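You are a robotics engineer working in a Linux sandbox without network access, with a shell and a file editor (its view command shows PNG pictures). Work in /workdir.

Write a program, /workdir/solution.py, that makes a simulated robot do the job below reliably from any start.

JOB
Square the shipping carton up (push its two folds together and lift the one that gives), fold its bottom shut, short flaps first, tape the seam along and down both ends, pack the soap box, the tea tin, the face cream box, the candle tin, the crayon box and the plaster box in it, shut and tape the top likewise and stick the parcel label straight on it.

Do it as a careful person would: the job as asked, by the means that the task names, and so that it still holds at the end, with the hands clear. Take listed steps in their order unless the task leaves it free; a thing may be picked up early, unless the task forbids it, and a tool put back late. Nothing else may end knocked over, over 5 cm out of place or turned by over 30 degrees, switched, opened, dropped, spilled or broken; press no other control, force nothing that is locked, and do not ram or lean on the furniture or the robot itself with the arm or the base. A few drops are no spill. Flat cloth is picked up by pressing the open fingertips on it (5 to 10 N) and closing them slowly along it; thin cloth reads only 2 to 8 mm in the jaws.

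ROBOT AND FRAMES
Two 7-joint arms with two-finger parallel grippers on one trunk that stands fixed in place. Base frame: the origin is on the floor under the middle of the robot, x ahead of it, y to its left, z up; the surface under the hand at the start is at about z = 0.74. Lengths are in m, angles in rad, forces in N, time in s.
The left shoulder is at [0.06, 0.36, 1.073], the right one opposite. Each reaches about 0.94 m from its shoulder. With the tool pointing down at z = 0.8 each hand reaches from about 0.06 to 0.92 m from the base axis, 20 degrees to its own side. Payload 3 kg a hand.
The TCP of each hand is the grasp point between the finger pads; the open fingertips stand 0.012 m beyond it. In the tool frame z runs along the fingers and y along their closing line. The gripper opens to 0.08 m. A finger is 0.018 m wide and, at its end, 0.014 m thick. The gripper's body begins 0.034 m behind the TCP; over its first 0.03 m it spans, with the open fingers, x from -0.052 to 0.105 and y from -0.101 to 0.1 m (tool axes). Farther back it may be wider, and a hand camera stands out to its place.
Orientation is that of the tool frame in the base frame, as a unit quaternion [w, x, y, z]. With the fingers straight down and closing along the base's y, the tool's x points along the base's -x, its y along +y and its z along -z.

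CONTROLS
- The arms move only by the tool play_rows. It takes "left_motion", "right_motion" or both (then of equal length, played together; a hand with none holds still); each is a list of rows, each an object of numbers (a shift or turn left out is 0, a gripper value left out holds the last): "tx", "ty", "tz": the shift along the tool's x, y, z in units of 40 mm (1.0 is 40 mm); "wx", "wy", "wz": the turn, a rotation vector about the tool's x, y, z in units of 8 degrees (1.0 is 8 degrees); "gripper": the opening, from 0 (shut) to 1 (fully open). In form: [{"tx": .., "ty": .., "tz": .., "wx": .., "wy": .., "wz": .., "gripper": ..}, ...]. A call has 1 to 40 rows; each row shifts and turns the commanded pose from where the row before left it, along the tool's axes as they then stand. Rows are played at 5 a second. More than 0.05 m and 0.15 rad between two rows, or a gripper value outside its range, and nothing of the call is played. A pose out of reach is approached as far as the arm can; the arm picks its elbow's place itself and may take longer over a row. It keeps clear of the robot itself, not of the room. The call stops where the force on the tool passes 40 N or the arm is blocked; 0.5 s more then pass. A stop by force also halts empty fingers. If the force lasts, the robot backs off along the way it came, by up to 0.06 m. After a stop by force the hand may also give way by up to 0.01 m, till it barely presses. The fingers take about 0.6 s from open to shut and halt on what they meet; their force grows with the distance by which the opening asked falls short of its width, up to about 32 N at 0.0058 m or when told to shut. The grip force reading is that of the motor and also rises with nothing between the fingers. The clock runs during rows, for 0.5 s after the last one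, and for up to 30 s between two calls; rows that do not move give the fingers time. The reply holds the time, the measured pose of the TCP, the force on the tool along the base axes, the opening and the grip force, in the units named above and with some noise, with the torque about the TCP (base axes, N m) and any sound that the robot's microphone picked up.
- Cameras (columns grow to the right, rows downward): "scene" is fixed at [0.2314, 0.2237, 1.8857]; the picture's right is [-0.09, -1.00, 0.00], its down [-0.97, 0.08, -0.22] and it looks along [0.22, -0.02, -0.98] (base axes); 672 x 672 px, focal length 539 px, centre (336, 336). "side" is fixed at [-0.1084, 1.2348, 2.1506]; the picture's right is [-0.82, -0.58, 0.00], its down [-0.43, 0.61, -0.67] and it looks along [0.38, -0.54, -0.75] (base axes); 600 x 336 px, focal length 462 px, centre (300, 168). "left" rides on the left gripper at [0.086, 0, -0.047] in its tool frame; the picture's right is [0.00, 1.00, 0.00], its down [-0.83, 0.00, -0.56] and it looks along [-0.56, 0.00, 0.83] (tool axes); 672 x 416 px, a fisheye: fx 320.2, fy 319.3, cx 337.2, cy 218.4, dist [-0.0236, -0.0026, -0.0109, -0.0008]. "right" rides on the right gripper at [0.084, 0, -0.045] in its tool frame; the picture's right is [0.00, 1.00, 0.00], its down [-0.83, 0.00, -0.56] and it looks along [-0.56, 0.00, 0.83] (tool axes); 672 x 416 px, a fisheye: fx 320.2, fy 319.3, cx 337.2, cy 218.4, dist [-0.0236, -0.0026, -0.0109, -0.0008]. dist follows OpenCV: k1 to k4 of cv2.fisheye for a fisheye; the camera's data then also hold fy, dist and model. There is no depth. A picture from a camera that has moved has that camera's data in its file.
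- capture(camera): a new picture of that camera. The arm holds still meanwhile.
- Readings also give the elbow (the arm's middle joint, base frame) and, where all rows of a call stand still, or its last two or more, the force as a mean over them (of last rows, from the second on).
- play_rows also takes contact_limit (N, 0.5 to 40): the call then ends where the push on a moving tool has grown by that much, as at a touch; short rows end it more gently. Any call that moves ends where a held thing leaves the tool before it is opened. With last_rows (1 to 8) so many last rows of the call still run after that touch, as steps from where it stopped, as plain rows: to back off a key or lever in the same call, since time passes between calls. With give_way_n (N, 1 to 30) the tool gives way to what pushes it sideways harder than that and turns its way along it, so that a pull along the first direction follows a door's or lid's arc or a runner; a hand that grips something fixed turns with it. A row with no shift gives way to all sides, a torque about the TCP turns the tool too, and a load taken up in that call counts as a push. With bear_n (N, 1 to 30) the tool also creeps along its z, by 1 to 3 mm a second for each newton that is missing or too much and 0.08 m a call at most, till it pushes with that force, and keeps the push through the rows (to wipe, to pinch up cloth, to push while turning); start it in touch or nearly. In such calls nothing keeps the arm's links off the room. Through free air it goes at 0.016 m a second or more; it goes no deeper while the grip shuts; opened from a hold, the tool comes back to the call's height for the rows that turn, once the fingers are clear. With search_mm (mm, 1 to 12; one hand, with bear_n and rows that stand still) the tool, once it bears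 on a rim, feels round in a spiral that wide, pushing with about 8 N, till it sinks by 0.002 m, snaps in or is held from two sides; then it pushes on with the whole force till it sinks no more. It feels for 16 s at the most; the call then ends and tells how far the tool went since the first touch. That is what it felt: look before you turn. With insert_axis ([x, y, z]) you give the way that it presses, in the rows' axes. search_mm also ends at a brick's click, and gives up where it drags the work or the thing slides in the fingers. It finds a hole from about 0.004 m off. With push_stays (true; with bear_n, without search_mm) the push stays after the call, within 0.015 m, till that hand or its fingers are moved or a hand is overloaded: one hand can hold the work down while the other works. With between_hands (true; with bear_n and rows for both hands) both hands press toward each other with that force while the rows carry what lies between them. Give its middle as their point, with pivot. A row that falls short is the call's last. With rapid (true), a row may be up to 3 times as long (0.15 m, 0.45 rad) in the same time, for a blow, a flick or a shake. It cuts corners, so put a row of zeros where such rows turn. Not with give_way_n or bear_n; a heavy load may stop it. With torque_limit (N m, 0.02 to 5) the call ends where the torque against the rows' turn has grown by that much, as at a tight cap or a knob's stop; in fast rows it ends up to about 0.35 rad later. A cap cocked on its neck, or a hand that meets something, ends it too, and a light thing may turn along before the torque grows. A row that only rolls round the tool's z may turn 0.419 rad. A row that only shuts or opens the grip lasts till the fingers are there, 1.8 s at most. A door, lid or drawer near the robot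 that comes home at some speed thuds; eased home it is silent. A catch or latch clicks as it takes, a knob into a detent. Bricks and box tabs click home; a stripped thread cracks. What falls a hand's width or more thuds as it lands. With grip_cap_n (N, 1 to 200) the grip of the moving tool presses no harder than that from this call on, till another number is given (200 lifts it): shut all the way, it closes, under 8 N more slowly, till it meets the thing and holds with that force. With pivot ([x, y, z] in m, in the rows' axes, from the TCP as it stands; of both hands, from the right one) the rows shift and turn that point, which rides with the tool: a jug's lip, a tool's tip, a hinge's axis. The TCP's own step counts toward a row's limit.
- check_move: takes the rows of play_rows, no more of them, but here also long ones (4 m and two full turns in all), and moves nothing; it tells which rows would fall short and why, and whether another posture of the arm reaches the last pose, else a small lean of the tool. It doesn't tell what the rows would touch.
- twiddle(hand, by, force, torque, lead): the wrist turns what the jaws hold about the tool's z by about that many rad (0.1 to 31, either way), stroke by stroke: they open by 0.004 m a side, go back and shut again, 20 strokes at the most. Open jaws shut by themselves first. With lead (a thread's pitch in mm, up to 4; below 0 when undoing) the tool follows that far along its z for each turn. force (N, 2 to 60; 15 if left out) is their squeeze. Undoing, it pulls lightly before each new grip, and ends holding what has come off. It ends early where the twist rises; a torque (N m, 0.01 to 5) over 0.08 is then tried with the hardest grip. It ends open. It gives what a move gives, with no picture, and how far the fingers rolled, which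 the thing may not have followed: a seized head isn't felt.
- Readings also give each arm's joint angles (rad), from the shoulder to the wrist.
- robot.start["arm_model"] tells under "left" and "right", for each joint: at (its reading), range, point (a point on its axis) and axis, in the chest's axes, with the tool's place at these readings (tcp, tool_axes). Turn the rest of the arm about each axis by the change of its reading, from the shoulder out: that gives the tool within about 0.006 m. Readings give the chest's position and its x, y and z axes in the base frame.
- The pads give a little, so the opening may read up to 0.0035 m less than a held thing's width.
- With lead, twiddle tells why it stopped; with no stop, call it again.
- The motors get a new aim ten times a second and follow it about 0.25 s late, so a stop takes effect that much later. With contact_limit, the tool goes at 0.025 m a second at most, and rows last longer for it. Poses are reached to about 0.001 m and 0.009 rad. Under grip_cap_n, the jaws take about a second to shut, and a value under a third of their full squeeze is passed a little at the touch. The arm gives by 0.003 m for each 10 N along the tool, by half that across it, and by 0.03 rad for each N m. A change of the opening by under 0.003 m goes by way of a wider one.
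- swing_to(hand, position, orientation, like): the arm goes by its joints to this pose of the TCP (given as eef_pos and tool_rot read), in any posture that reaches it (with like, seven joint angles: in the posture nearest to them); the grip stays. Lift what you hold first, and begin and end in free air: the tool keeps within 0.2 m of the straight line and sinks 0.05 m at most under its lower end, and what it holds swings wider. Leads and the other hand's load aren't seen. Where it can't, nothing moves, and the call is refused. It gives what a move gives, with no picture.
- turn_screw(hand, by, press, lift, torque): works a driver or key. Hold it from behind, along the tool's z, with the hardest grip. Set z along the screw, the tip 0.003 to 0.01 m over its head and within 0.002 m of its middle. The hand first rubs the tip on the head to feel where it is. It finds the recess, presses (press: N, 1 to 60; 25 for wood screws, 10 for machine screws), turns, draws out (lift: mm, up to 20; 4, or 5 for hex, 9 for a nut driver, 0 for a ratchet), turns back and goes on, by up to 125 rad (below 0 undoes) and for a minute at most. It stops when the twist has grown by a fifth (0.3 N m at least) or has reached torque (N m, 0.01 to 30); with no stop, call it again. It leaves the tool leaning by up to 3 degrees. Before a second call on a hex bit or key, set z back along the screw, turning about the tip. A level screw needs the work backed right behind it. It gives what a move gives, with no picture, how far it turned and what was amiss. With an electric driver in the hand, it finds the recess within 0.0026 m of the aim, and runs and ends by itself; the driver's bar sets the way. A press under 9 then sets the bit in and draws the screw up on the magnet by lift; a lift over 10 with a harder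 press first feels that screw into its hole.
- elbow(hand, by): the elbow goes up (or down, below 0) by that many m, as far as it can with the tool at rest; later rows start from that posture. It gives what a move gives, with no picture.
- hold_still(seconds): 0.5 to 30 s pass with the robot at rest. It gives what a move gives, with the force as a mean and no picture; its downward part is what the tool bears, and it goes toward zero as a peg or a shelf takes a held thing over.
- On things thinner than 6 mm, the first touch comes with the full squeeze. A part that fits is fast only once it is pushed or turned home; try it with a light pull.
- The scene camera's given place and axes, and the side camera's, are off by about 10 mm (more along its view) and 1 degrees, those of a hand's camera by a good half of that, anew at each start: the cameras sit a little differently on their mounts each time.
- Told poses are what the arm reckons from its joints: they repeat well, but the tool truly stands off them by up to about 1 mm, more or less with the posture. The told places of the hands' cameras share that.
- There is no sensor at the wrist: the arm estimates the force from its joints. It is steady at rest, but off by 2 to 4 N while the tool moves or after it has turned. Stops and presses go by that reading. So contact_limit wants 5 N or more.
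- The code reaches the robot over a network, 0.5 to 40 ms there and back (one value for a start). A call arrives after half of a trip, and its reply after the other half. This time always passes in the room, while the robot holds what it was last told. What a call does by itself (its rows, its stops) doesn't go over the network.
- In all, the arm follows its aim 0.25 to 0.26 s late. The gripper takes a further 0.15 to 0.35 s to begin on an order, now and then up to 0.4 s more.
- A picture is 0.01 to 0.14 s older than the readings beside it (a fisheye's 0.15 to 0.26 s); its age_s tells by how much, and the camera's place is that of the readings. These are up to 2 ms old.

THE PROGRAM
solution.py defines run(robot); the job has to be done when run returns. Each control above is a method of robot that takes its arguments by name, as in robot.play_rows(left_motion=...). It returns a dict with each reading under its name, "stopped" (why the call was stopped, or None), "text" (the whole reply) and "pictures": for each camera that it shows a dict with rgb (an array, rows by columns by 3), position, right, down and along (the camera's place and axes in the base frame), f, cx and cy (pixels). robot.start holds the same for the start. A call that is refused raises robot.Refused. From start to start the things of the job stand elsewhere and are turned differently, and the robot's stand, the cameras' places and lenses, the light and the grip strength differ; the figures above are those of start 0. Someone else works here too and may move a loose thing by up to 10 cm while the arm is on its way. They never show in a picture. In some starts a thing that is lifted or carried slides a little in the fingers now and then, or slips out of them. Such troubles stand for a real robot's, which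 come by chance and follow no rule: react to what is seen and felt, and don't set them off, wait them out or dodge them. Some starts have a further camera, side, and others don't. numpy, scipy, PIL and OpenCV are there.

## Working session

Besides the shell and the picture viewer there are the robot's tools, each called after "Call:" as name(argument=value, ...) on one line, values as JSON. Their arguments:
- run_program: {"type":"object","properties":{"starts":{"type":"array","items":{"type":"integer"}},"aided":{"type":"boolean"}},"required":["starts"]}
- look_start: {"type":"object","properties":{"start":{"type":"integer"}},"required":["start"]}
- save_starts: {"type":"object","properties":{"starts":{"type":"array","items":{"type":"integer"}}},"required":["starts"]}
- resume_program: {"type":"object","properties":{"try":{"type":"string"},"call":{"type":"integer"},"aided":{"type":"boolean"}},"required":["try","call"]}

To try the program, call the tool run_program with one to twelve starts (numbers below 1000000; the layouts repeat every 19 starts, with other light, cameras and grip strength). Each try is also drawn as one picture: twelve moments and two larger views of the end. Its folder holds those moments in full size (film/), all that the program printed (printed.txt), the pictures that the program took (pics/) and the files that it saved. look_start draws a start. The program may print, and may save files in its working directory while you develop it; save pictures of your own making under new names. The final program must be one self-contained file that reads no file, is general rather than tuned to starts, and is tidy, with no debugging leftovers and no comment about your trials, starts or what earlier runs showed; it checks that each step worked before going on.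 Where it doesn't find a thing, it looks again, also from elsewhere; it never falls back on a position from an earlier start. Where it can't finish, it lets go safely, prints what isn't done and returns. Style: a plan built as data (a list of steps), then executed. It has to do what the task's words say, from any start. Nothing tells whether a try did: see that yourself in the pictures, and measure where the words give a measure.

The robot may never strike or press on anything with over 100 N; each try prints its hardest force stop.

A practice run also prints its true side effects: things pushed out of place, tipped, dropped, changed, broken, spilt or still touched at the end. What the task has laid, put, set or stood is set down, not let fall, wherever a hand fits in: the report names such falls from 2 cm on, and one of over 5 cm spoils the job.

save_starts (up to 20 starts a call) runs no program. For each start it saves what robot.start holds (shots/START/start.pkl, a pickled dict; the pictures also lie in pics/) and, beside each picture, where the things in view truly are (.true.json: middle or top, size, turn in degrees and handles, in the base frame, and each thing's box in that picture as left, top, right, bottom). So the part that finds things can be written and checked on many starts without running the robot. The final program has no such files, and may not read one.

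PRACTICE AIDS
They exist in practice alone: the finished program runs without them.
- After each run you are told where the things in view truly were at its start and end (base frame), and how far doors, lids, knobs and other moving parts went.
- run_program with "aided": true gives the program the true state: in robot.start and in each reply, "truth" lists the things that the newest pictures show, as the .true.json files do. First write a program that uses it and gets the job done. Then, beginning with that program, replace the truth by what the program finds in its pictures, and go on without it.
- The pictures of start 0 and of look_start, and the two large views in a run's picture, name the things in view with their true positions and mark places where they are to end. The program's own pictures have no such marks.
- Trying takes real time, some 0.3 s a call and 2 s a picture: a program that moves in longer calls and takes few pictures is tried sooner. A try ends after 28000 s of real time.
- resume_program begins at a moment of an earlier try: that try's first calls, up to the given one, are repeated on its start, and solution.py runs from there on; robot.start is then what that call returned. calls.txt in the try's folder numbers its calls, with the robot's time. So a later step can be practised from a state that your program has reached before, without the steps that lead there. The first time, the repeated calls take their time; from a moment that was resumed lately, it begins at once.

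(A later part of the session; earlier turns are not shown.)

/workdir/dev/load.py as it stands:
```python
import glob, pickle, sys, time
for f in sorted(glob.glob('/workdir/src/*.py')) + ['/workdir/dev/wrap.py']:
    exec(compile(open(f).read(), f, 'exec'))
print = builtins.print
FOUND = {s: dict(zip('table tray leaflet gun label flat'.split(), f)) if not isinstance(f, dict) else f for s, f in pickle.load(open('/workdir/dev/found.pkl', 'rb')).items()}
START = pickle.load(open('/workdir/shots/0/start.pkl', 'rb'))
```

```bash
cd /workdir; cat src/c_view.py src/d_find.py src/e_room.py src/f_eyes.py
```

```text
# ---------------------------------------------------------------------------- sight

# Colours as log(red / green) and log(blue / green), less the same for the table's wood.
COLOURS = {"wood": (0, 0), "grey": (-0.23, 0.37), "yellow": (-0.05, -0.62), "green": (-0.9, -0.03),
           "pink": (0.15, 0.48), "purple": (0.1, 0.95), "orange": (0.3, -0.5), "blue": (-0.7, 0.75)}


class View:
    """One picture of a hand's fisheye camera."""

    def __init__(self, picture, hand, robot_balls):
        self.hand, self.lens = hand, picture
        self.frame = pose(picture["position"]) @ axes(vec(*picture["along"]), vec(*picture["right"]))
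        self.centre, self.focal = vec(picture["cx"], picture["cy"]), vec(picture["f"], picture["fy"])
        self.light = np.log(picture["rgb"].astype("f4") + 8)
        rows, columns = self.light.shape[:2]
        pixels = np.stack(np.meshgrid(np.arange(2, columns, 4), np.arange(2, rows, 4)), -1)
        rays, clear = self.rays(pixels), norm(pixels - self.centre, axis=-1) < 330
        for ball in robot_balls:
            way = ball[:3] - self.eye
            if norm(way) > ball[3] + 0.02:
                clear &= rays @ way < math.sqrt(way @ way - ball[3] ** 2)
        clear[[0, -1]] = False
        self.clear = cv2.resize(clear.astype("f4"), (columns, rows), interpolation=cv2.INTER_NEAREST)
        smooth = cv2.GaussianBlur(self.light, (0, 0), 0.9)
        self.slopes = [cv2.Sobel(smooth, -1, 1 - k, k) / 8 for k in (0, 1)]
        self.masks = {}

    @property
    def eye(self):
        return self.frame[:3, 3]

    def correct(self, mount, wood):
        """Allows for how the camera sits on its mount, and sorts the pixels by colour."""
        self.frame = self.frame @ mount
        light = cv2.GaussianBlur(self.light, (0, 0), 0.8) - wood
        tint, shade = light[..., ::2] - light[..., 1:2], light.mean(-1)
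        nearest = np.argmin([((tint - colour) ** 2).sum(-1) for colour in COLOURS.values()], axis=0)
        masks = {name: nearest == k for k, name in enumerate(COLOURS)}
        sample = (self.clear > 0) & (masks["wood"] | (masks["wood"].mean() < 0.03))
        shade -= np.median(shade[sample])
        masks["white"], masks["dark"] = masks["grey"] & (shade > 0.15), masks["grey"] & (shade <= 0.15)
        self.masks = {name: mask.astype("f4") for name, mask in masks.items()}
        return self

    def bent(self, angle):
        return 1 + sum(k * angle ** (2 * n + 2) for n, k in enumerate(self.lens["dist"]))

    def pixels(self, points):
        local = (points - self.eye) @ self.frame[:3, :3]
        aside = norm(local[..., :2], axis=-1, keepdims=True) + 1e-12
        angle = np.minimum(np.arctan2(aside, local[..., 2:]), 1.4)
        return self.centre + self.focal * local[..., :2] / aside * angle * self.bent(angle)

    def rays(self, pixels):
        aside = (pixels - self.centre) / self.focal + 1e-9
        angle = seen = norm(aside, axis=-1, keepdims=True)
        for _ in range(6):
            angle = np.minimum(seen / self.bent(angle), 1.4)
        return np.concatenate([aside / seen * np.sin(angle), np.cos(angle)], -1) @ self.frame[:3, :3].T

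    def sees(self, points, solids=()):
        seen = sample(self.clear, self.pixels(points)) > 0.9
        for solid in solids:
            seen &= ~solid.hides(self.eye, points)
        return seen

    def edge(self, pixels, normals):
        """From 0 to 1, how clearly an edge with the row's normal runs through each pixel."""
        right, down = (sample(slope, pixels) for slope in self.slopes)
        a, b = normals.T[:, :, None, None]
        step = np.maximum(norm(a * right + b * down, axis=-1) - 2 * norm(b * right - a * down, axis=-1), 0)
        return step / (step + 0.04)


def sample(image, pixels):
    grid = np.float32(pixels if pixels.ndim == 3 else pixels[None])
    return cv2.remap(image, grid, None, cv2.INTER_LINEAR).reshape(pixels.shape[:-1] + image.shape[2:])


def oblong(x0, y0, x1, y1, z=0.0):
    return np.array([(x0, y0, z), (x1, y0, z), (x1, y1, z), (x0, y1, z)], float)


def disc(centre, radius):
    return centre + radius * np.array([(cos(a), sin(a), 0) for a in range(0, 360, 10)])


def line(a, b, step=0.005):
    """A straight edge, cut into short pieces."""
    points = np.linspace(a, b, math.ceil(norm(np.subtract(a, b)) / step - 1e-6) + 1)
    return np.stack([points[:-1], points[1:]], 1)


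def outline(corners, step=0.005):
    return np.concatenate([line(a, b, step) for a, b in zip(corners, np.roll(corners, -1, 0))])


def fit(views, model, values, spans, rounds=(1, 0.35, 0.12, 0.04)):
    """Lays a model's edges on the pictures' edges; returns the values and how well they lie.

    model(*values) gives the pieces of its edges and the solids that may hide them.
    """
    values, spans = vec(*values), vec(*spans)
    ticks = np.linspace(-1, 1, {1: 41, 2: 21, 3: 13, 4: 7}[len(values)])
    grid, middle, quality = np.array(list(itertools.product(ticks, repeat=len(values)))), 60, 0.0
    for share in rounds:
        pieces, solids = model(*values)
        nudged = [model(*(values + nudge))[0].mean(1) for nudge in np.diag(spans * share / 100)]
        score, count = np.zeros(len(grid)), 0
        for view in views:
            seen = view.sees(pieces.mean(1), solids)
            if not seen.any():
                continue
            pixels = view.pixels(pieces[seen].mean(1))
            along = unit(view.pixels(pieces[seen, 1]) - view.pixels(pieces[seen, 0]))
            normals = along[:, ::-1] * (-1, 1)
            rates = np.array([100 * ((view.pixels(n[seen]) - pixels) * normals).sum(1) for n in nudged])
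            reach = np.abs(rates).sum(0) + 1e-6
            offsets = reach[:, None, None] * np.linspace(-1, 1, 2 * middle + 1)[:, None]
            edges = view.edge(pixels[:, None] + normals[:, None] * offsets, normals)
            edges = maximum_filter1d(edges, 2 * (middle // len(ticks) // 2) + 1, axis=1)
            index = np.rint(middle * (1 + grid @ rates / reach)).astype(int)
            score += edges[np.arange(len(edges)), index].sum(1)
            count += len(edges)
        if count:
            values, quality = values + grid[score.argmax()] * spans * share, score.max() / count
    return values, quality


def fit_frame(views, frame, pieces, solids=(), reach=0.012, angle=5):
    """fit for a rigid thing that may have slid and turned on the table."""
    def model(x, y, yaw):
        placed = level(x, y, frame[2, 3], yaw)
        return apply(placed, pieces), [Box(placed @ s.frame, -s.half, s.half) for s in solids]

    (x, y, yaw), quality = fit(views, model, (*frame[:2, 3], yaw_of(frame)), (reach, reach, angle))
    return level(x, y, frame[2, 3], yaw), quality


class TopView:
    """The pictures laid onto a level plane."""

    def __init__(self, views, z, low=(0.1, -0.75), high=(1.1, 0.85), cell=0.004):
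        self.views, self.z, self.cell = views, z, cell
        self.xs, self.ys = (np.arange(a, b, cell) for a, b in zip(low, high))
        self.points = np.stack(np.broadcast_arrays(self.xs, self.ys[:, None], z), -1)
        self.pixels = [view.pixels(self.points) for view in views]
        self.weights = [(sample(view.clear, pixels) > 0.9) / norm(self.points - view.eye, axis=-1) ** 6
                        for view, pixels in zip(views, self.pixels)]

    def blend(self, layers):
        return np.float32(sum(w * layer for w, layer in zip(self.weights, layers)) / (sum(self.weights) + 1e-9))

    def colour(self, name):
        return self.blend(sample(view.masks[name], pixels) for view, pixels in zip(self.views, self.pixels))

    def strokes(self):
        """The edges, as the cosine and sine of twice their normals' angle."""
        layers = []
        for view, pixels in zip(self.views, self.pixels):
            shade = cv2.GaussianBlur(sample(view.light.mean(-1), pixels), (0, 0), 0.7)
            slope = (cv2.Sobel(shade, -1, 1, 0) + 1j * cv2.Sobel(shade, -1, 0, 1)) / 8
            layers.append(slope ** 2 / (np.abs(slope) ** 2 + 0.02 ** 2))
        parts = [self.blend(part(layer) for layer in layers) for part in (np.real, np.imag)]
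        return [part - cv2.GaussianBlur(part, (0, 0), 5) for part in parts]

    def search(self, layers, kernels, yaws):
        """The frame at which kernels(yaw) agree best with the layers, and how well."""
        best = (None, -np.inf)
        for yaw in yaws:
            score = sum(cv2.filter2D(layer, -1, kernel, borderType=cv2.BORDER_CONSTANT)
                        for layer, kernel in zip(layers, kernels(yaw)))
            row, column = np.unravel_index(score.argmax(), score.shape)
            if score[row, column] > best[1]:
                best = level(self.xs[column], self.ys[row], self.z, yaw), score[row, column]
        return best

    def find_patches(self, patches, yaws):
        """Searches for a pattern of (colour, weight, polygon); it scores each colour's share."""
        size = int(max(norm(shape[:, :2], axis=1).max() for _, _, shape in patches) / self.cell) + 2
        names = sorted({name for name, _, _ in patches})

        def kernels(yaw):
            drawn = {name: np.zeros((2 * size + 1,) * 2, "f4") for name in names}
            for name, weight, shape in patches:
                corners = np.int32(16 * (apply(turn(Z, yaw), shape)[:, :2] / self.cell + size))
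                patch = cv2.fillPoly(np.zeros_like(drawn[name]), [corners], 1, shift=4)
                drawn[name] += weight * patch / patch.sum()
            return drawn.values()

        return self.search([self.colour(name) for name in names], kernels, yaws)

    def find_edges(self, pieces, yaws):
        size = int(norm(pieces[..., :2], axis=-1).max() / self.cell) + 3

        def kernels(yaw):
            turned = apply(turn(Z, yaw), pieces)
            columns, rows = np.rint(turned.mean(1)[:, :2] / self.cell + size).astype(int).T
            along = unit(turned[:, 1] - turned[:, 0])
            drawn = np.zeros((2 * size + 1,) * 2, "c8")
            drawn[rows, columns] = -(along[:, 0] + 1j * along[:, 1]) ** 2 / len(pieces)
            return [cv2.GaussianBlur(part.copy(), (0, 0), 0.6) for part in (drawn.real, drawn.imag)]

        return self.search(self.strokes(), kernels, yaws)


def wood_colour(views):
    light = np.concatenate([view.light[view.clear > 0][::7] for view in views])
    warmth = light[:, 0] - light[:, 2]
    return np.median(light[warmth > np.percentile(warmth, 85) - 0.2], axis=0)


def camera_mounts(views):
    """How each hand's camera sits off its told place: rays to the same spot have to meet."""
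    top, spots = TopView(views, TABLE + 0.04, (0.2, -0.65), (1.05, 0.8), 0.0012), []
    for view, pixels in zip(views, top.pixels):
        shade = cv2.normalize(np.exp(view.light.mean(-1) / 2), None, 0, 255, cv2.NORM_MINMAX)
        clear = sample(cv2.erode(view.clear, np.ones((13, 13))), pixels)
        keys, looks = cv2.SIFT_create(1500, contrastThreshold=0.02).detectAndCompute(
            np.uint8(sample(shade, pixels)), np.uint8(clear))
        points = sample(np.float32(top.points), np.array([key.pt for key in keys]) - 0.25)
        spots.append((unit(points - view.eye) @ view.frame[:3, :3], looks))
    pairs = np.unique([(i, j, *spots[i][0][best.queryIdx], *spots[j][0][best.trainIdx])
                       for i, j in itertools.combinations(range(len(views)), 2)
                       for best, second in cv2.BFMatcher().knnMatch(spots[i][1], spots[j][1], k=2)
                       if best.distance < 0.72 * second.distance], axis=0)

    def mounts(values):
        return {hand: pose(v[:3], Rotation.from_rotvec(v[3:]).as_matrix())
                for hand, v in zip(HANDS, values.reshape(2, 6))}

    def meeting(values, pairs):
        """By how many pixels each pair of rays miss each other, and at what height."""
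        mount = mounts(values)
        frames = np.array([view.frame @ mount[view.hand] for view in views])
        one, two = frames[pairs[:, :2].astype(int).T]
        a = np.einsum("nij,nj->ni", one[:, :3, :3], pairs[:, 2:5])
        b = np.einsum("nij,nj->ni", two[:, :3, :3], pairs[:, 5:])
        base, normal = two[:, :3, 3] - one[:, :3, 3], np.cross(a, b)
        far_a, far_b = ((np.cross(base, ray) * normal).sum(1) / (normal ** 2).sum(1) for ray in (b, a))
        miss = views[0].focal[0] * (base * unit(normal)).sum(1) / np.hypot(far_a, far_b)
        return miss, one[:, 2, 3] + far_a * a[:, 2]

    values, usual = np.zeros(12), np.tile([0.006] * 3 + [0.008] * 3, 2)
    miss, height = meeting(values, pairs)
    pairs = pairs[(np.abs(miss) < 20) & (height > TABLE - 0.06) & (height < TABLE + 0.3)]
    if len(pairs) < 60:
        raise Trouble("the pictures show too little to set the hands' cameras by")
    for leeway in (4, 1, 0.4):
        values = least_squares(lambda v: np.r_[meeting(v, pairs)[0], 0.4 * v / usual], values,
                               loss="cauchy", f_scale=leeway, x_scale=usual).x
    return mounts(values)


def find_table(top):
    """The frame at the table's near left corner."""
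    wood = top.colour("wood")

    def rise(profile):
        return np.convolve(profile, [1] * 8 + [-1] * 8, "same")

    ahead = rise(wood[np.abs(top.ys) < 0.4].mean(0))[top.xs < 0.6]
    aside = rise(wood[:, np.abs(top.xs - 0.6) < 0.15].mean(1))
    sides = np.interp(top.ys - TABLE_WIDTH, top.ys, aside) - aside
    return shift(top.xs[ahead.argmax()], top.ys[np.where(top.ys > 0.35, sides, 0).argmax()], TABLE)


def find_tray(top):
    inner, outer = oblong(-0.16, -0.095, 0.16, 0.095), oblong(-0.18, -0.115, 0.18, 0.115)
    frame, score = top.find_patches([("wood", -3, inner), ("wood", 2, outer), ("dark", 0.5, inner),
                                     *((c, 4, inner) for c in ("yellow", "green", "pink", "purple"))],
                                    range(0, 180, 4))
    return frame if score > 0.5 else None


def find_leaflet(top):
    """The middle of the leaflet's foot, with x pointing under it."""
    frame, score = top.find_patches([("grey", 1, oblong(0, -0.21, 0.02, 0.21)),
                                     ("white", 0.5, oblong(0, -0.21, 0.15, 0.21)),
                                     ("wood", 1, oblong(-0.02, -0.21, 0, 0.21))], range(-30, 31, 2))
    return frame if score > 1.5 else None


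GUN_EDGES = np.concatenate([outline(disc(ROLL, ROLL_RADIUS)), outline(disc(ROLL, CORE_RADIUS)),
                            *(line((-0.06, y, z), (0.055, y, z), 0.003)
                              for y in (-0.011, 0.011) for z in (-0.017, 0.017)),
                            line((-0.06, -0.011, 0.017), (-0.06, 0.011, 0.017), 0.002)])
GUN_SOLIDS = [Box(pose(), (-0.06, -0.011, -0.017), (0.06, 0.011, 0.017)),
              Box(pose(ROLL), (-0.04, -0.04, -0.048), (0.04, 0.04, 0))]


def find_gun(views, **area):
    top = TopView(views, GUN_HEIGHT + 0.02, **area)
    frame, score = top.find_patches([("blue", 1, disc(ROLL, CORE_RADIUS)), ("orange", 2, disc(ROLL, ROLL_RADIUS)),
                                     ("orange", -1, disc(ROLL, CORE_RADIUS)),
                                     ("blue", 1, oblong(-0.06, -0.011, 0.06, 0.011))], range(0, 360, 4))
    if score < 1.6:
        return None
    frame[2, 3] = GUN_HEIGHT
    return fit_frame(views, frame, GUN_EDGES, GUN_SOLIDS)[0]


def find_label(views, z, **area):
    """The label's middle, with x along it and pointing away from the robot."""
    a, b = LABEL_LENGTH / 2, LABEL_WIDTH / 2
    paper = oblong(-a, -b, a, b)
    frame, score = TopView(views, z, **area).find_patches(
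        [("white", 2, paper), ("white", -1.7, oblong(-a - 0.014, -b - 0.014, a + 0.014, b + 0.014))],
        range(-90, 90, 6))
    return fit_frame(views, frame, outline(paper, 0.003), reach=0.008)[0] if score > 0.45 else None


def flat_edges():
    """The flat carton from above, in the frame of the long wall that lies on the table."""
    left, joint, right = -LENGTH / 2, WIDTH - LENGTH / 2, WIDTH + LENGTH / 2
    pieces = []
    for flaps, a, b, z in ((SHORT, left, joint, 0.007), (LONG, joint, right, FLAT_TOP)):
        crease = HEIGHT / 2 + flaps.height
        edge = crease + flaps.length
        pieces += [line((a, y, z), (b, y, FLAT_TOP)) for y in (-edge, -crease, crease, edge)]
        pieces += [line((a, -edge, z), (a, edge, z)), line((b, -edge, FLAT_TOP), (b, edge, FLAT_TOP))]
    return np.concatenate(pieces)


def find_flat(views, **area):
    frame, score = TopView(views, TABLE + 0.011, cell=0.003, **area).find_edges(flat_edges(), range(0, 360, 2))
    frame[2, 3] = TABLE
    frame, quality = fit_frame(views, frame, flat_edges(), reach=0.008, angle=2.5)
    return frame, score, quality


def furniture(table):
    """The table, the robot's stand, the rack at the table's right end and the shelf over its far side."""
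    return {"table": [Box(table, (0, 0.6, -0.1), (0.8, -TABLE_WIDTH, 0))],
            "stand": [Box(pose(), (-0.2, -0.05, 0.7), (-0.11, 0.05, 2)), Box(pose(), (-0.3, -0.5, 0), (0.17, 0.5, TABLE))],
            "rack": [Box(table, (-1, -TABLE_WIDTH - 0.02, -0.7), (0.8, -2, 1.3))],
            "shelf": [Box(table, (0.58, 1, 0.56), (1, -2, 0.9))]}


def tray_boxes(tray):
    return [Box(shift(z=TABLE - tray[2, 3]) @ tray, (-0.162, -0.097, 0), (0.162, 0.097, 0.016))]


def item_boxes(places):
    return [(Drum if item.round else Box)(place, vec(*item.size) * (-0.5, -0.5, 0), vec(*item.size) * (0.5, 0.5, 1))
            for item, place in places.items()]


def leaflet_boxes(leaflet):
    return [Box(leaflet @ turn(Y, 20), (0, -0.215, 0), (0.18, 0.215, 0.283))]


def gun_boxes(gun):
    return [Box(gun, (-0.06, -0.012, -0.029), (0.08, 0.012, 0.018)),
            Drum(gun, (0.076, -0.028, -0.029), (0.184, 0.08, 0.029)),
            Box(gun, (0.17, -0.046, -0.029), (0.248, 0, 0.029))]


def feeder_boxes(label):
    return [Box(label, (-0.034, -0.06, TABLE - FEEDER_TOP), (0.085, 0.06, 0))]


class Eyes:
    """Takes pictures with the hands' cameras, and finds the things in them."""

    def __init__(self, rig):
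        self.rig, self.mounts, self.wood = rig, None, None

    def snap(self, *hands):
        self.rig.wait()
        balls = np.concatenate([self.rig.body(hand)[0] for hand in HANDS])
        views = [View(self.rig.robot.capture(camera=hand)["pictures"][hand], hand, balls) for hand in hands or HANDS]
        return [view.correct(self.mounts[view.hand], self.wood) for view in views] if self.mounts else views

    def calibrate(self, views):
        self.mounts, self.wood = camera_mounts(views), wood_colour(views)
        for view in views:
            view.correct(self.mounts[view.hand], self.wood)
```

```bash
cd /workdir; cat src/g_poses.py; cat dev/wrap.py dev/aid.py dev/exe.py dev/dry.py
```

```text
# ---------------------------------------------------------------------------- the hands' poses
# Each is given in the frame of the thing worked on; side is -1 or 1 along the axis in question.


def fingertip(point, facing, x=0.0, y=0.0):
    """The pose that has the spot (x, y) of the plane through the fingertips' ends at point."""
    return pose(point) @ facing @ shift(-x, -y, -TIP)


def stop_pose(press):
    """The left hand, with the edges of its fingertips against the lower layer of the left fold."""
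    return fingertip((press - LENGTH / 2, 0, 0.0028), turn(Y, -10) @ DOWN, x=-FINGER_WIDTH / 2)


def raise_pose(angle, under, press=None):
    """The right hand, when the short walls stand at angle.

    The outer finger pushes and lifts the right fold, with its tip this far under the crease;
    the inner fingertip bears on the top once that is over 0.0104.  On the way up the left wall
    meets the left hand's body, which shifts the carton to the right.
    """
    slide = np.interp(angle, (55, 90), (0, 0.021))
    if press is None:
        press = np.interp(angle, (2, 8, 20, 40, 88, 100), (0.004, 0.011, 0.009, 0.005, 0.005, 0.002))
    beyond = max(CARD * sin(angle) - 0.001, 0) * (under > CARD) - under * min(cos(angle), 0) / sin(angle)
    point = (LENGTH / 2 + slide + WIDTH * cos(angle) + beyond - press, 0, CARD + WIDTH * sin(angle) - under)
    return fingertip(point, turn(Y, 10) @ axes(-Z, -Y), y=-OPEN / 2)


def squeeze_pose(side, half, swing):
    """Open fingertips on a wall; both hands swing about the x axis to tumble the carton."""
    facing = turn(X, swing) @ turn(Y, 40 * side) @ axes(-Z, side * X)
    return fingertip(side * half * X, facing, x=-FINGER_WIDTH / 2)


def flap_point(flaps, side, angle, radius, outside=0.0):
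    """A point on the middle line of a flap that is folded inward by angle."""
    out = side * flaps.out
    return (out * (flaps.hinge - radius * sin(angle) + outside * cos(angle))
            + Z * (flaps.height + radius * cos(angle) + outside * sin(angle)))


def nudge_point(flaps, side, angle, radius):
    """Where the tip of an upright finger is that holds a flap at angle from outside."""
    if angle >= 0:
        return flap_point(flaps, side, angle, radius, CARD / 2)
    return flap_point(flaps, side, angle, flaps.length, CARD / 2) - (flaps.length - radius) * Z


def bend_pose(hand, flaps, side, angle, inward):
    """An open hand whose inner finger folds a flap inward, or draws it outward.

    At a short flap it leans to its own side, and turns its camera clear of the long flap there.
    """
    own = 1 if hand == "left" else -1
    facing = turn(X, -18 * own) @ turn(Z, -8 * own * side) @ axes(-Z, own * Y) if flaps is SHORT else DOWN
    if inward:
        point = nudge_point(flaps, side, angle, np.interp(angle, (0, 60, 90, 135), (0.058, 0.04, 0.032, 0.036)))
        finger = OPEN / 2 + np.interp(angle, (85, 100), (FINGER, 0))
    else:
        point, finger = flap_point(flaps, side, angle, 0.055, -CARD / 2), OPEN / 2
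    return fingertip(point, facing, y=-side * math.copysign(finger, facing[:3, 1] @ flaps.out))


def pin_pose():
    """The left hand, leaning away, with a finger on the end of each short flap."""
    return fingertip((0, -0.01, -0.002), turn(X, -35) @ axes(-Z, -Y), x=-FINGER_WIDTH / 2)


def push_pose(angle):
    """The shut right hand, leaning, on the edge and at last on the face of the right long flap."""
    radius = np.interp(angle, (45, 90), (LONG.length - 0.001, 0.06))
    lower = np.interp(angle, (45, 60), (0, FINGER - 0.001))
    return fingertip(flap_point(LONG, -1, angle, radius - lower, CARD / 2) + 0.066 * X,
                     turn(X, 45 - 0.6 * min(angle, 0)) @ axes(-Z, X), y=-lower)


def hold_pose(angle):
    """The open left hand folds the left long flap with one finger, and ends with one on each flap."""
    finger = np.interp(angle, (75, 90), (0.03, 0.03 + FINGER / 2))
    radius = np.interp(angle, (0, 60), (0.062, 0.05))
    return fingertip(nudge_point(LONG, 1, angle, radius) - 0.06 * X, DOWN, y=finger)


def brace_pose():
    """The left hand, leaning away, on the far flap beside the tape's track."""
    return fingertip((0, 0.072, CARD / 2), turn(X, -40) @ axes(-Z, Y), x=FINGER_WIDTH / 2)


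GUN_GRIP = shift(0.04, 0, -0.016) @ DOWN
GUN_BALLS = np.array(beads((-0.045, 0, 0), (0.06, 0, 0), 0.02) + beads((0.18, -0.01, 0), ROLLER, 0.026)
                     + [(*point, 0.028) for point in disc(ROLL * (1, 1, 0), 0.03)[::6]])


def gun_pose(x, z, lean, part=ROLLER):
    """The upright gun with this part at (x, 0, z), leaning toward -x, the way it runs."""
    return shift(x, 0, z) @ turn(Y, -lean) @ axes(-Y, -Z) @ pose(-part)


def gun_track(*stations):
    """The right hand's poses for these poses of the gun, which hangs a little askew in it."""
    return np.array([gun_pose(*station) @ GUN_GRIP @ turn(Y, -3) for station in stations])


# The tape catches only with the gun leaning back, and is cut by leaning the blade into it.
TAPE_APPROACH = gun_track((0.148, 0.04, -22), (0.143, -0.03, -28), (0.138, -0.048, -33))
TAPE_CLIMB = gun_track((0.129, -0.048, -34), (0.129, -0.01, -32), (0.127, 0.005, -30), (0.122, 0.009, -28))
TAPE_FAR_HALF = gun_track((0.10, 0.009, -25), (0.02, 0.009, -25))
TAPE_NEAR_HALF = gun_track(*((0.02 - 0.138 * k, 0.009, 75 * k - 25) for k in sweep(0.08, 1, 0.08)))
TAPE_DESCENT = gun_track((-0.126, 0.007, 52), (-0.131, 0, 53), (-0.131, -0.07, 53))
TAPE_CUT = gun_track(*((-0.120, -0.047, lean, BLADE) for lean in (47, 41, 35)))
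TAPE_LEAVE = gun_track((-0.145, -0.04, 35, BLADE), (-0.15, 0.06, 25, BLADE))
TAPE_TRACK = np.concatenate([TAPE_APPROACH, TAPE_CLIMB, TAPE_FAR_HALF, TAPE_NEAR_HALF,
                             TAPE_DESCENT, TAPE_CUT, TAPE_LEAVE])


def look_pose(target, bearing, slope, distance):
    """The hand whose camera faces along bearing and slope, and has the target above its fingers."""
    facing = turn(Z, bearing) @ turn(Y, slope - 64) @ DOWN
    eye = target - distance * vec(cos(bearing) * cos(slope), sin(bearing) * cos(slope), -sin(slope))
    return pose(eye) @ facing @ shift(-0.085, 0, 0.046)


def item_pose(item, x, z, lean=0):
    """The left hand over an item's line in the carton, z above its floor.

    The hand fills the carton's length, so it keeps near the middle, and leans so that its
    camera clears the left wall.
    """
    across, pitch = (0.045, 33) if item.side > 0 else (-0.029, -3)
    return shift(x, across, FLOOR - UPRIGHT_RIM + z) @ turn(Y, lean) @ turn(X, pitch) @ axes(-Z, Y)


# ============================================================ dev only
import builtins, pickle, time, traceback, base64, zlib
np.set_printoptions(suppress=True, linewidth=200, precision=4)
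def print(*a, **k):
    with open('log.txt', 'a') as f: builtins.print(*a, file=f, **k)
def xyyaw(f): return f"({f[0,3]:.4f},{f[1,3]:.4f},{f[2,3]:.4f},{yaw_of(f):.1f})"
class Spy:
    """logs every call"""
    def __init__(self, robot, n=0):
        self._r, self.start, self.Refused = robot, robot.start, robot.Refused
        self.truth = {e['name']: e for e in robot.start.get('truth') or []}; self.last = robot.start; self.n = n
    def state(self):
        T = {n.replace('shipping carton', 'C'): e for n, e in self.truth.items()}
        s = ' '.join(f"{''.join(w[0] for w in n.split()[1:])}={e['now']:.0f}" for n, e in sorted(T.items()) if 'now' in e and abs(e['now']) > .5)
        c = T.get('C')
        return s + (f" C{c['centre']} {c['yaw']:.0f}/{c['tilt']}" if c else '')
    def __getattr__(self, name):
        def call(**kw):
            r = getattr(self._r, name)(**kw); self.n += 1
            if r.get('truth'): self.truth = {e['name']: e for e in r['truth']}
            if name == 'capture': return r
            self.last = r
            hs = [h for h in HANDS if h + '_motion' in kw or kw.get('hand') == h] or HANDS
            rows = max([len(v) for k, v in kw.items() if k.endswith('_motion')] or [0])
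            f = lambda v, n: ','.join(f'{x:.{n}f}' for x in v)
            print(f"  #{self.n} {name[:4]}{rows or ''} t={r['t']:.1f}", *[f"{h[0].upper()}({f(r[h + '_eef_pos'], 3)}) F({f(r[h + '_force'], 0)}) o{r[h + '_opening'] * 1000:.0f}" for h in hs], '|', self.state(),
                  *[l for l in r['text'].split('\n') if l.startswith('heard')], ('STOP ' + r['stopped'][:110]) if r['stopped'] else '')
            return r
        return call
def room_from(table, tray, leaflet, gun, label):
    return {"table": [Box(table, (0, 0.6, -0.1), (0.8, -TABLE_WIDTH, 0))], **furniture(table), "tray": tray_boxes(tray), "leaflet": leaflet_boxes(leaflet), "gun": gun_boxes(gun), "feeder": feeder_boxes(label)}

# ---- truth in place of sight
SPY = None; JOB = None; SHOTS = []; USE = globals().get('USE', ())
def body_points(wall, ang):
    """name -> (centre, pivot) in the frame with the bottom's rim up"""
    c = Carton(pose(), 90 - wall, [ang.get(n + ' bottom flap', 0) for n in ('left', 'right', 'front', 'back')], [ang.get(n + ' top flap', 0) for n in ('left', 'right', 'front', 'back')])
    names = [f'{s} {p}' for s in ('left', 'right', 'front', 'back') for p in ('wall', 'bottom flap', 'top flap')]
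    return c, {n: (apply(f, (0, 0, l / 2)), f[:3, 3]) for n, (f, h, l) in zip(names, c.panels())}
ANG = {}
def true_carton(truth, guess=None, raw=False):
    T = {(n[16:] or 'front wall'): e for n, e in truth.items() if n.startswith('shipping carton') and 'inside' not in n}
    for n, e in T.items():
        if 'now' in e: ANG['wall' if 'wall' in n else n] = 180 - e['now'] if n == 'back wall' else e['now']
    c, P = body_points(ANG.get('wall', 90), ANG); a, b = [], []
    for n, e in T.items():
        a.append(P[n][0]); b.append(e['centre'])
        if 'flap' in n: a.append(P[n][1]); b.append(e['pivot'])
    a, b = np.array(a), np.array(b); R, rms = Rotation.align_vectors(b - b.mean(0), a - a.mean(0))
    c = c._replace(frame=pose(b.mean(0) - R.apply(a.mean(0)), R.as_matrix()))
    if c.frame[2, 2] < -.7 and not raw:
        c = Carton(c.frame @ shift(z=-HEIGHT) @ turn(Y, 180), -c.skew, [c.lower[k] for k in (1, 0, 2, 3)], [c.upper[k] for k in (1, 0, 2, 3)])
    return c
def true_flat(T):
    c = T.get('shipping carton inside')
    if 'shipping carton' in T: C = vec(*T['shipping carton']['centre'][:2]); yaw = T['shipping carton']['yaw']
    elif c: yaw = c['yaw']; C = vec(*c['top'][:2]) + vec(-sin(yaw), cos(yaw)) * 0.0445
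    else:
        k = true_carton(T); yaw = yaw_of(k.frame); C = apply(list(k.panels())[6][0], (0, 0, HEIGHT / 2))[:2]
    if 'shipping carton back wall' in T:
        e = vec(*T['shipping carton back wall']['pivot'][:2]) - C; yaw = math.degrees(math.atan2(e[1], e[0]))
    return level(*C, TABLE, yaw)
def true_gun(T):
    e = T['blue tape gun']; return level(*e['handles'][0][:2], GUN_HEIGHT, e['yaw'])
def true_label(T):
    e = T['parcel label']; return level(*e['centre'], wrap(e['yaw'] + 90, 180))
def true_items(T):
    return {i: level(*T[i.name]['centre'][:2], T[i.name]['foot_top_z'][0], T[i.name]['yaw']) for i in ITEMS if i.name in T}
def show_carton(c): return f"{xyyaw(c.frame if abs(c.frame[2, 0]) < .7 else c.frame @ turn(Z, -90))} tilt {np.degrees(np.arcsin(np.sort(np.abs(c.frame[2, :3]))[:2])).round(1)} skew {c.skew:.1f} {np.round(c.upper)} {np.round(c.lower)}"
def record(kind, views, *args):
    SHOTS.append(dict(kind=kind, step=STEP, views=[(v.hand, v.number, v.frame, v.balls) for v in views], wood=JOB.eyes.wood, args=[tuple(a) if isinstance(a, tuple) else a for a in args], truth=dict(SPY.truth), ang=dict(ANG)))
    pickle.dump(SHOTS, open('shots.pkl', 'wb'))
_view_init = View.__init__
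def _init(self, picture, hand, balls):
    _view_init(self, picture, hand, balls); self.number, self.balls = SPY.n if SPY else 0, balls
View.__init__ = _init
REAL = {n: globals().get(n) for n in ('find_carton', 'find_flat_near', 'find_gun_near', 'find_label_near', 'find_items')}
def find_carton(views, guess):
    c = true_carton(SPY.truth); record('carton', views, guess); print('CARTON guess', show_carton(guess)); print('       truth', show_carton(c))
    k = np.argmax(np.abs(c.frame[2, :3])); up = c.frame[:3, k] * np.sign(c.frame[2, k])
    return c._replace(frame=pose((*c.frame[:2, 3], guess.frame[2, 3] if k != 2 else min((UPRIGHT_RIM, UPTURNED_RIM), key=lambda z: abs(z - c.frame[2, 3]))), Rotation.align_vectors([Z], [up])[0].as_matrix() @ c.frame[:3, :3]))
def find_flat_near(views, guess):
    f = true_flat(SPY.truth); record('flat', views, guess); print('FLAT guess', xyyaw(guess), 'truth', xyyaw(f)); return f
def find_gun_near(views, guess):
    f = true_gun(SPY.truth); record('gun', views, guess); print('GUN guess', xyyaw(guess), 'truth', xyyaw(f)); return f
def find_label_near(views, guess):
    f = true_label(SPY.truth); record('label', views, guess); print('LABEL guess', xyyaw(guess), 'truth', xyyaw(f)); return f
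def find_items(views, tray):
    f = true_items(SPY.truth); record('items', views, tray)
    print('ITEMS', *[i.name[:4] + xyyaw(p if norm(p[:2, 3] - tray[:2, 3]) < .16 else inv(JOB.carton.frame) @ p) + f"t{SPY.truth[i.name]['tilt']}" for i, p in f.items()]); return f

def state_of(job):
    d = {k: tuple(v) if isinstance(v, Carton) else v for k, v in vars(job).items() if k not in ('rig', 'eyes')}
    return dict(job=d, aim=job.rig.aim, load=job.rig.load, room={n: [(b.frame, b.half) for b in bs] for n, bs in job.rig.room.items()}, eyes={k: v for k, v in vars(job.eyes).items() if k != 'rig'}, ang=ANG)
def restore(job, s):
    vars(job).update(s['job']); job.carton = job.carton and Carton(*job.carton); job.rig.aim, job.rig.load = s['aim'], s['load']
    job.rig.room = {n: [Box(f, -h, h) for f, h in bs] for n, bs in s['room'].items()}; vars(job.eyes).update(s['eyes']); ANG.update(s['ang'])
def run(robot):
    global SPY, JOB, STEP
    SPY = Spy(robot); JOB = job = Job(SPY); states = {}; first = 0
    if 'RESUME' in globals():
        first, SPY.n, s = pickle.loads(zlib.decompress(base64.b64decode(RESUME))); restore(job, pickle.loads(s))
    for STEP, step in list(enumerate(PLAN))[first:globals().get('LAST', 99) + 1]:
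        states[STEP] = (STEP, SPY.n, pickle.dumps(state_of(job))); pickle.dump(states, open('states.pkl', 'wb'))
        print(f'== {STEP} {step.title} (call {SPY.n}, cpu {time.process_time():.0f}, {time.strftime("%H:%M:%S")})')
        try: step.action(job, *step.arguments)
        except Exception:
            print(traceback.format_exc()); builtins.print('failed at', STEP, step.title, traceback.format_exc()[-200:])
            for c in ('scene', 'left', 'right'): SPY.capture(camera=c)
            return
"""dry.py [-v] starts: the plan on a kinematic robot, with things where they are expected"""
import sys, os; sys.path.insert(0, '/workdir/dev'); from fake import Fake
exec(open('/workdir/dev/load.py').read())
LAY = pickle.load(open('/workdir/dev/layouts.pkl', 'rb')); V = '-v' in sys.argv
def layout(n):
    if n in FOUND: return FOUND[n]
    T = LAY[n]; k = T.get('labelled carton'); lf = T.get('carton leaflet')
    exec(open('/workdir/dev/aid.py').read().split('def show_carton')[0], globals())
    it = true_items(T); tray = level(*np.mean([p[:2, 3] for p in it.values()], 0), .745, yaw_of(it[SOAP]) - 4)
    return dict(table=shift(*TABLES[n], TABLE), tray=tray, leaflet=level(*LEAF[n]), gun=true_gun(T), label=true_label(T), flat=true_flat(T))
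def dry(n):
    f = layout(n); T = LAY[n]; worst = {}; cur = [None]
    def watch(s, e):
        for h, err in e.items():
            b = job.rig.arms[h].balls(s.q[h][None], np.concatenate([hand_balls(s.op[h]), job.rig.load[h] * (1, 1, 1, .4 if h == 'left' else 1)]))[0]
            o = HANDS[h == 'left']; ob = job.rig.arms[o].balls(s.q[o][None], np.concatenate([hand_balls(s.op[o]), job.rig.load[o]]))[0]
            vals = {h[0] + ' miss': .004 - np.max(err), 'arms': spacing(b, ob) - .005, **{h[0] + ' ' + k: clearance(b[12:], v) + (.003 if k == 'table' else 0 if k == 'items' else -.005) for k, v in job.rig.room.items() if v and k != 'carton' and not (k == 'tray' and 'pack' in cur[0]) and not (k == 'gun' and 'tape gun' in cur[0] and 'reach' not in cur[0]) and not (k == 'feeder' and 'label' in cur[0])}}
            for k, v in vals.items():
                if v < worst.get(k, (0,))[0]:
                    own = job.rig.arms[h].owner + [7] * 99; tag = ''
                    if k == 'arms': i, j = np.unravel_index((norm(b[:, None, :3] - ob[:, :3], axis=-1) - b[:, None, 3] - ob[:, 3]).argmin(), (len(b), len(ob))); tag = f'{h[0]}{own[i]}-{own[j]}'
                    elif 'miss' not in k: tag = own[12 + np.min([x.distance(b[12:, :3]) - b[12:, 3] for x in job.rig.room[k[2:]]], 0).argmin()]
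                    worst[k] = (round(float(v), 3), tag, *[fr.lineno for fr in traceback.extract_stack() if 'h_job' in fr.filename])
    r = Fake(n, watch); job = Job(r)
    job.eyes.snap = lambda *h: job.rig.wait() or [0, 0]; job.eyes.calibrate = lambda v: 0
    items = {i: level(*T[i.name]['centre'][:2], TRAY_FLOOR, T[i.name]['yaw']) for i in ITEMS}
    same = lambda v, g, *a, **k: g
    globals().update(TopView=lambda *a: 0, find_table=lambda t: f['table'], find_tray=lambda t: f['tray'], find_leaflet=lambda t: f['leaflet'], find_gun=lambda v, *a: f['gun'], find_label=lambda v, *a: f['label'], find_flat=lambda v: [f['flat']],
                     find_flat_near=same, find_gun_near=same, find_label_near=same, find_carton=same, find_items=lambda *a: items)
    jaws = job.rig.jaws; way0 = job.rig.way
    def way(h, *a):
        w = way0(h, *a)
        if '-w' in sys.argv and (w.swings or w.strain > .03): print('    way', h, [fr.lineno for fr in traceback.extract_stack() if 'h_job' in fr.filename], f'strain {w.strain:.2f}', 'SWING' if w.swings else '', w.trail[0].round(2), w.trail[-1].round(2))
        return w
    job.rig.way = way
    def fake_jaws(h, o):
        if o == 0: o = .022 if 'take' in cur[0] else step.arguments[0].size[1] if 'pack' in cur[0] else .003 if 'bring' in cur[0] else 0
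        return jaws(h, o)
    job.rig.jaws = fake_jaws
    for k, step in enumerate(PLAN):
        cur[0] = step.title; worst.clear(); t, sw, c = r.t, r.swings, time.process_time()
        try: step.action(job, *step.arguments); msg = ''
        except Trouble as e: msg = 'TROUBLE ' + str(e) + ' @' + str([fr.lineno for fr in traceback.extract_tb(sys.exc_info()[2]) if 'h_job' in fr.filename])
        bad = {k: v for k, v in worst.items() if v[0] < -.002}
        if V or bad or msg: print(n, k, step.title, f't={r.t - t:.0f} swings={r.swings - sw} cpu={time.process_time() - c:.1f}', bad or '', msg, xyyaw(job.carton.frame if job.carton else job.flat))
        if msg: break
    print(n, f'total t={r.t:.0f} swings={r.swings} calls={r.calls}', 'edge', f['table'][0, 3].round(2), 'work', xyyaw(job.work_spot()), flush=True)
    return job
if __name__ == '__main__':
    for n in [int(a) for a in sys.argv[1:] if a[0] != '-']: job = dry(n)
```

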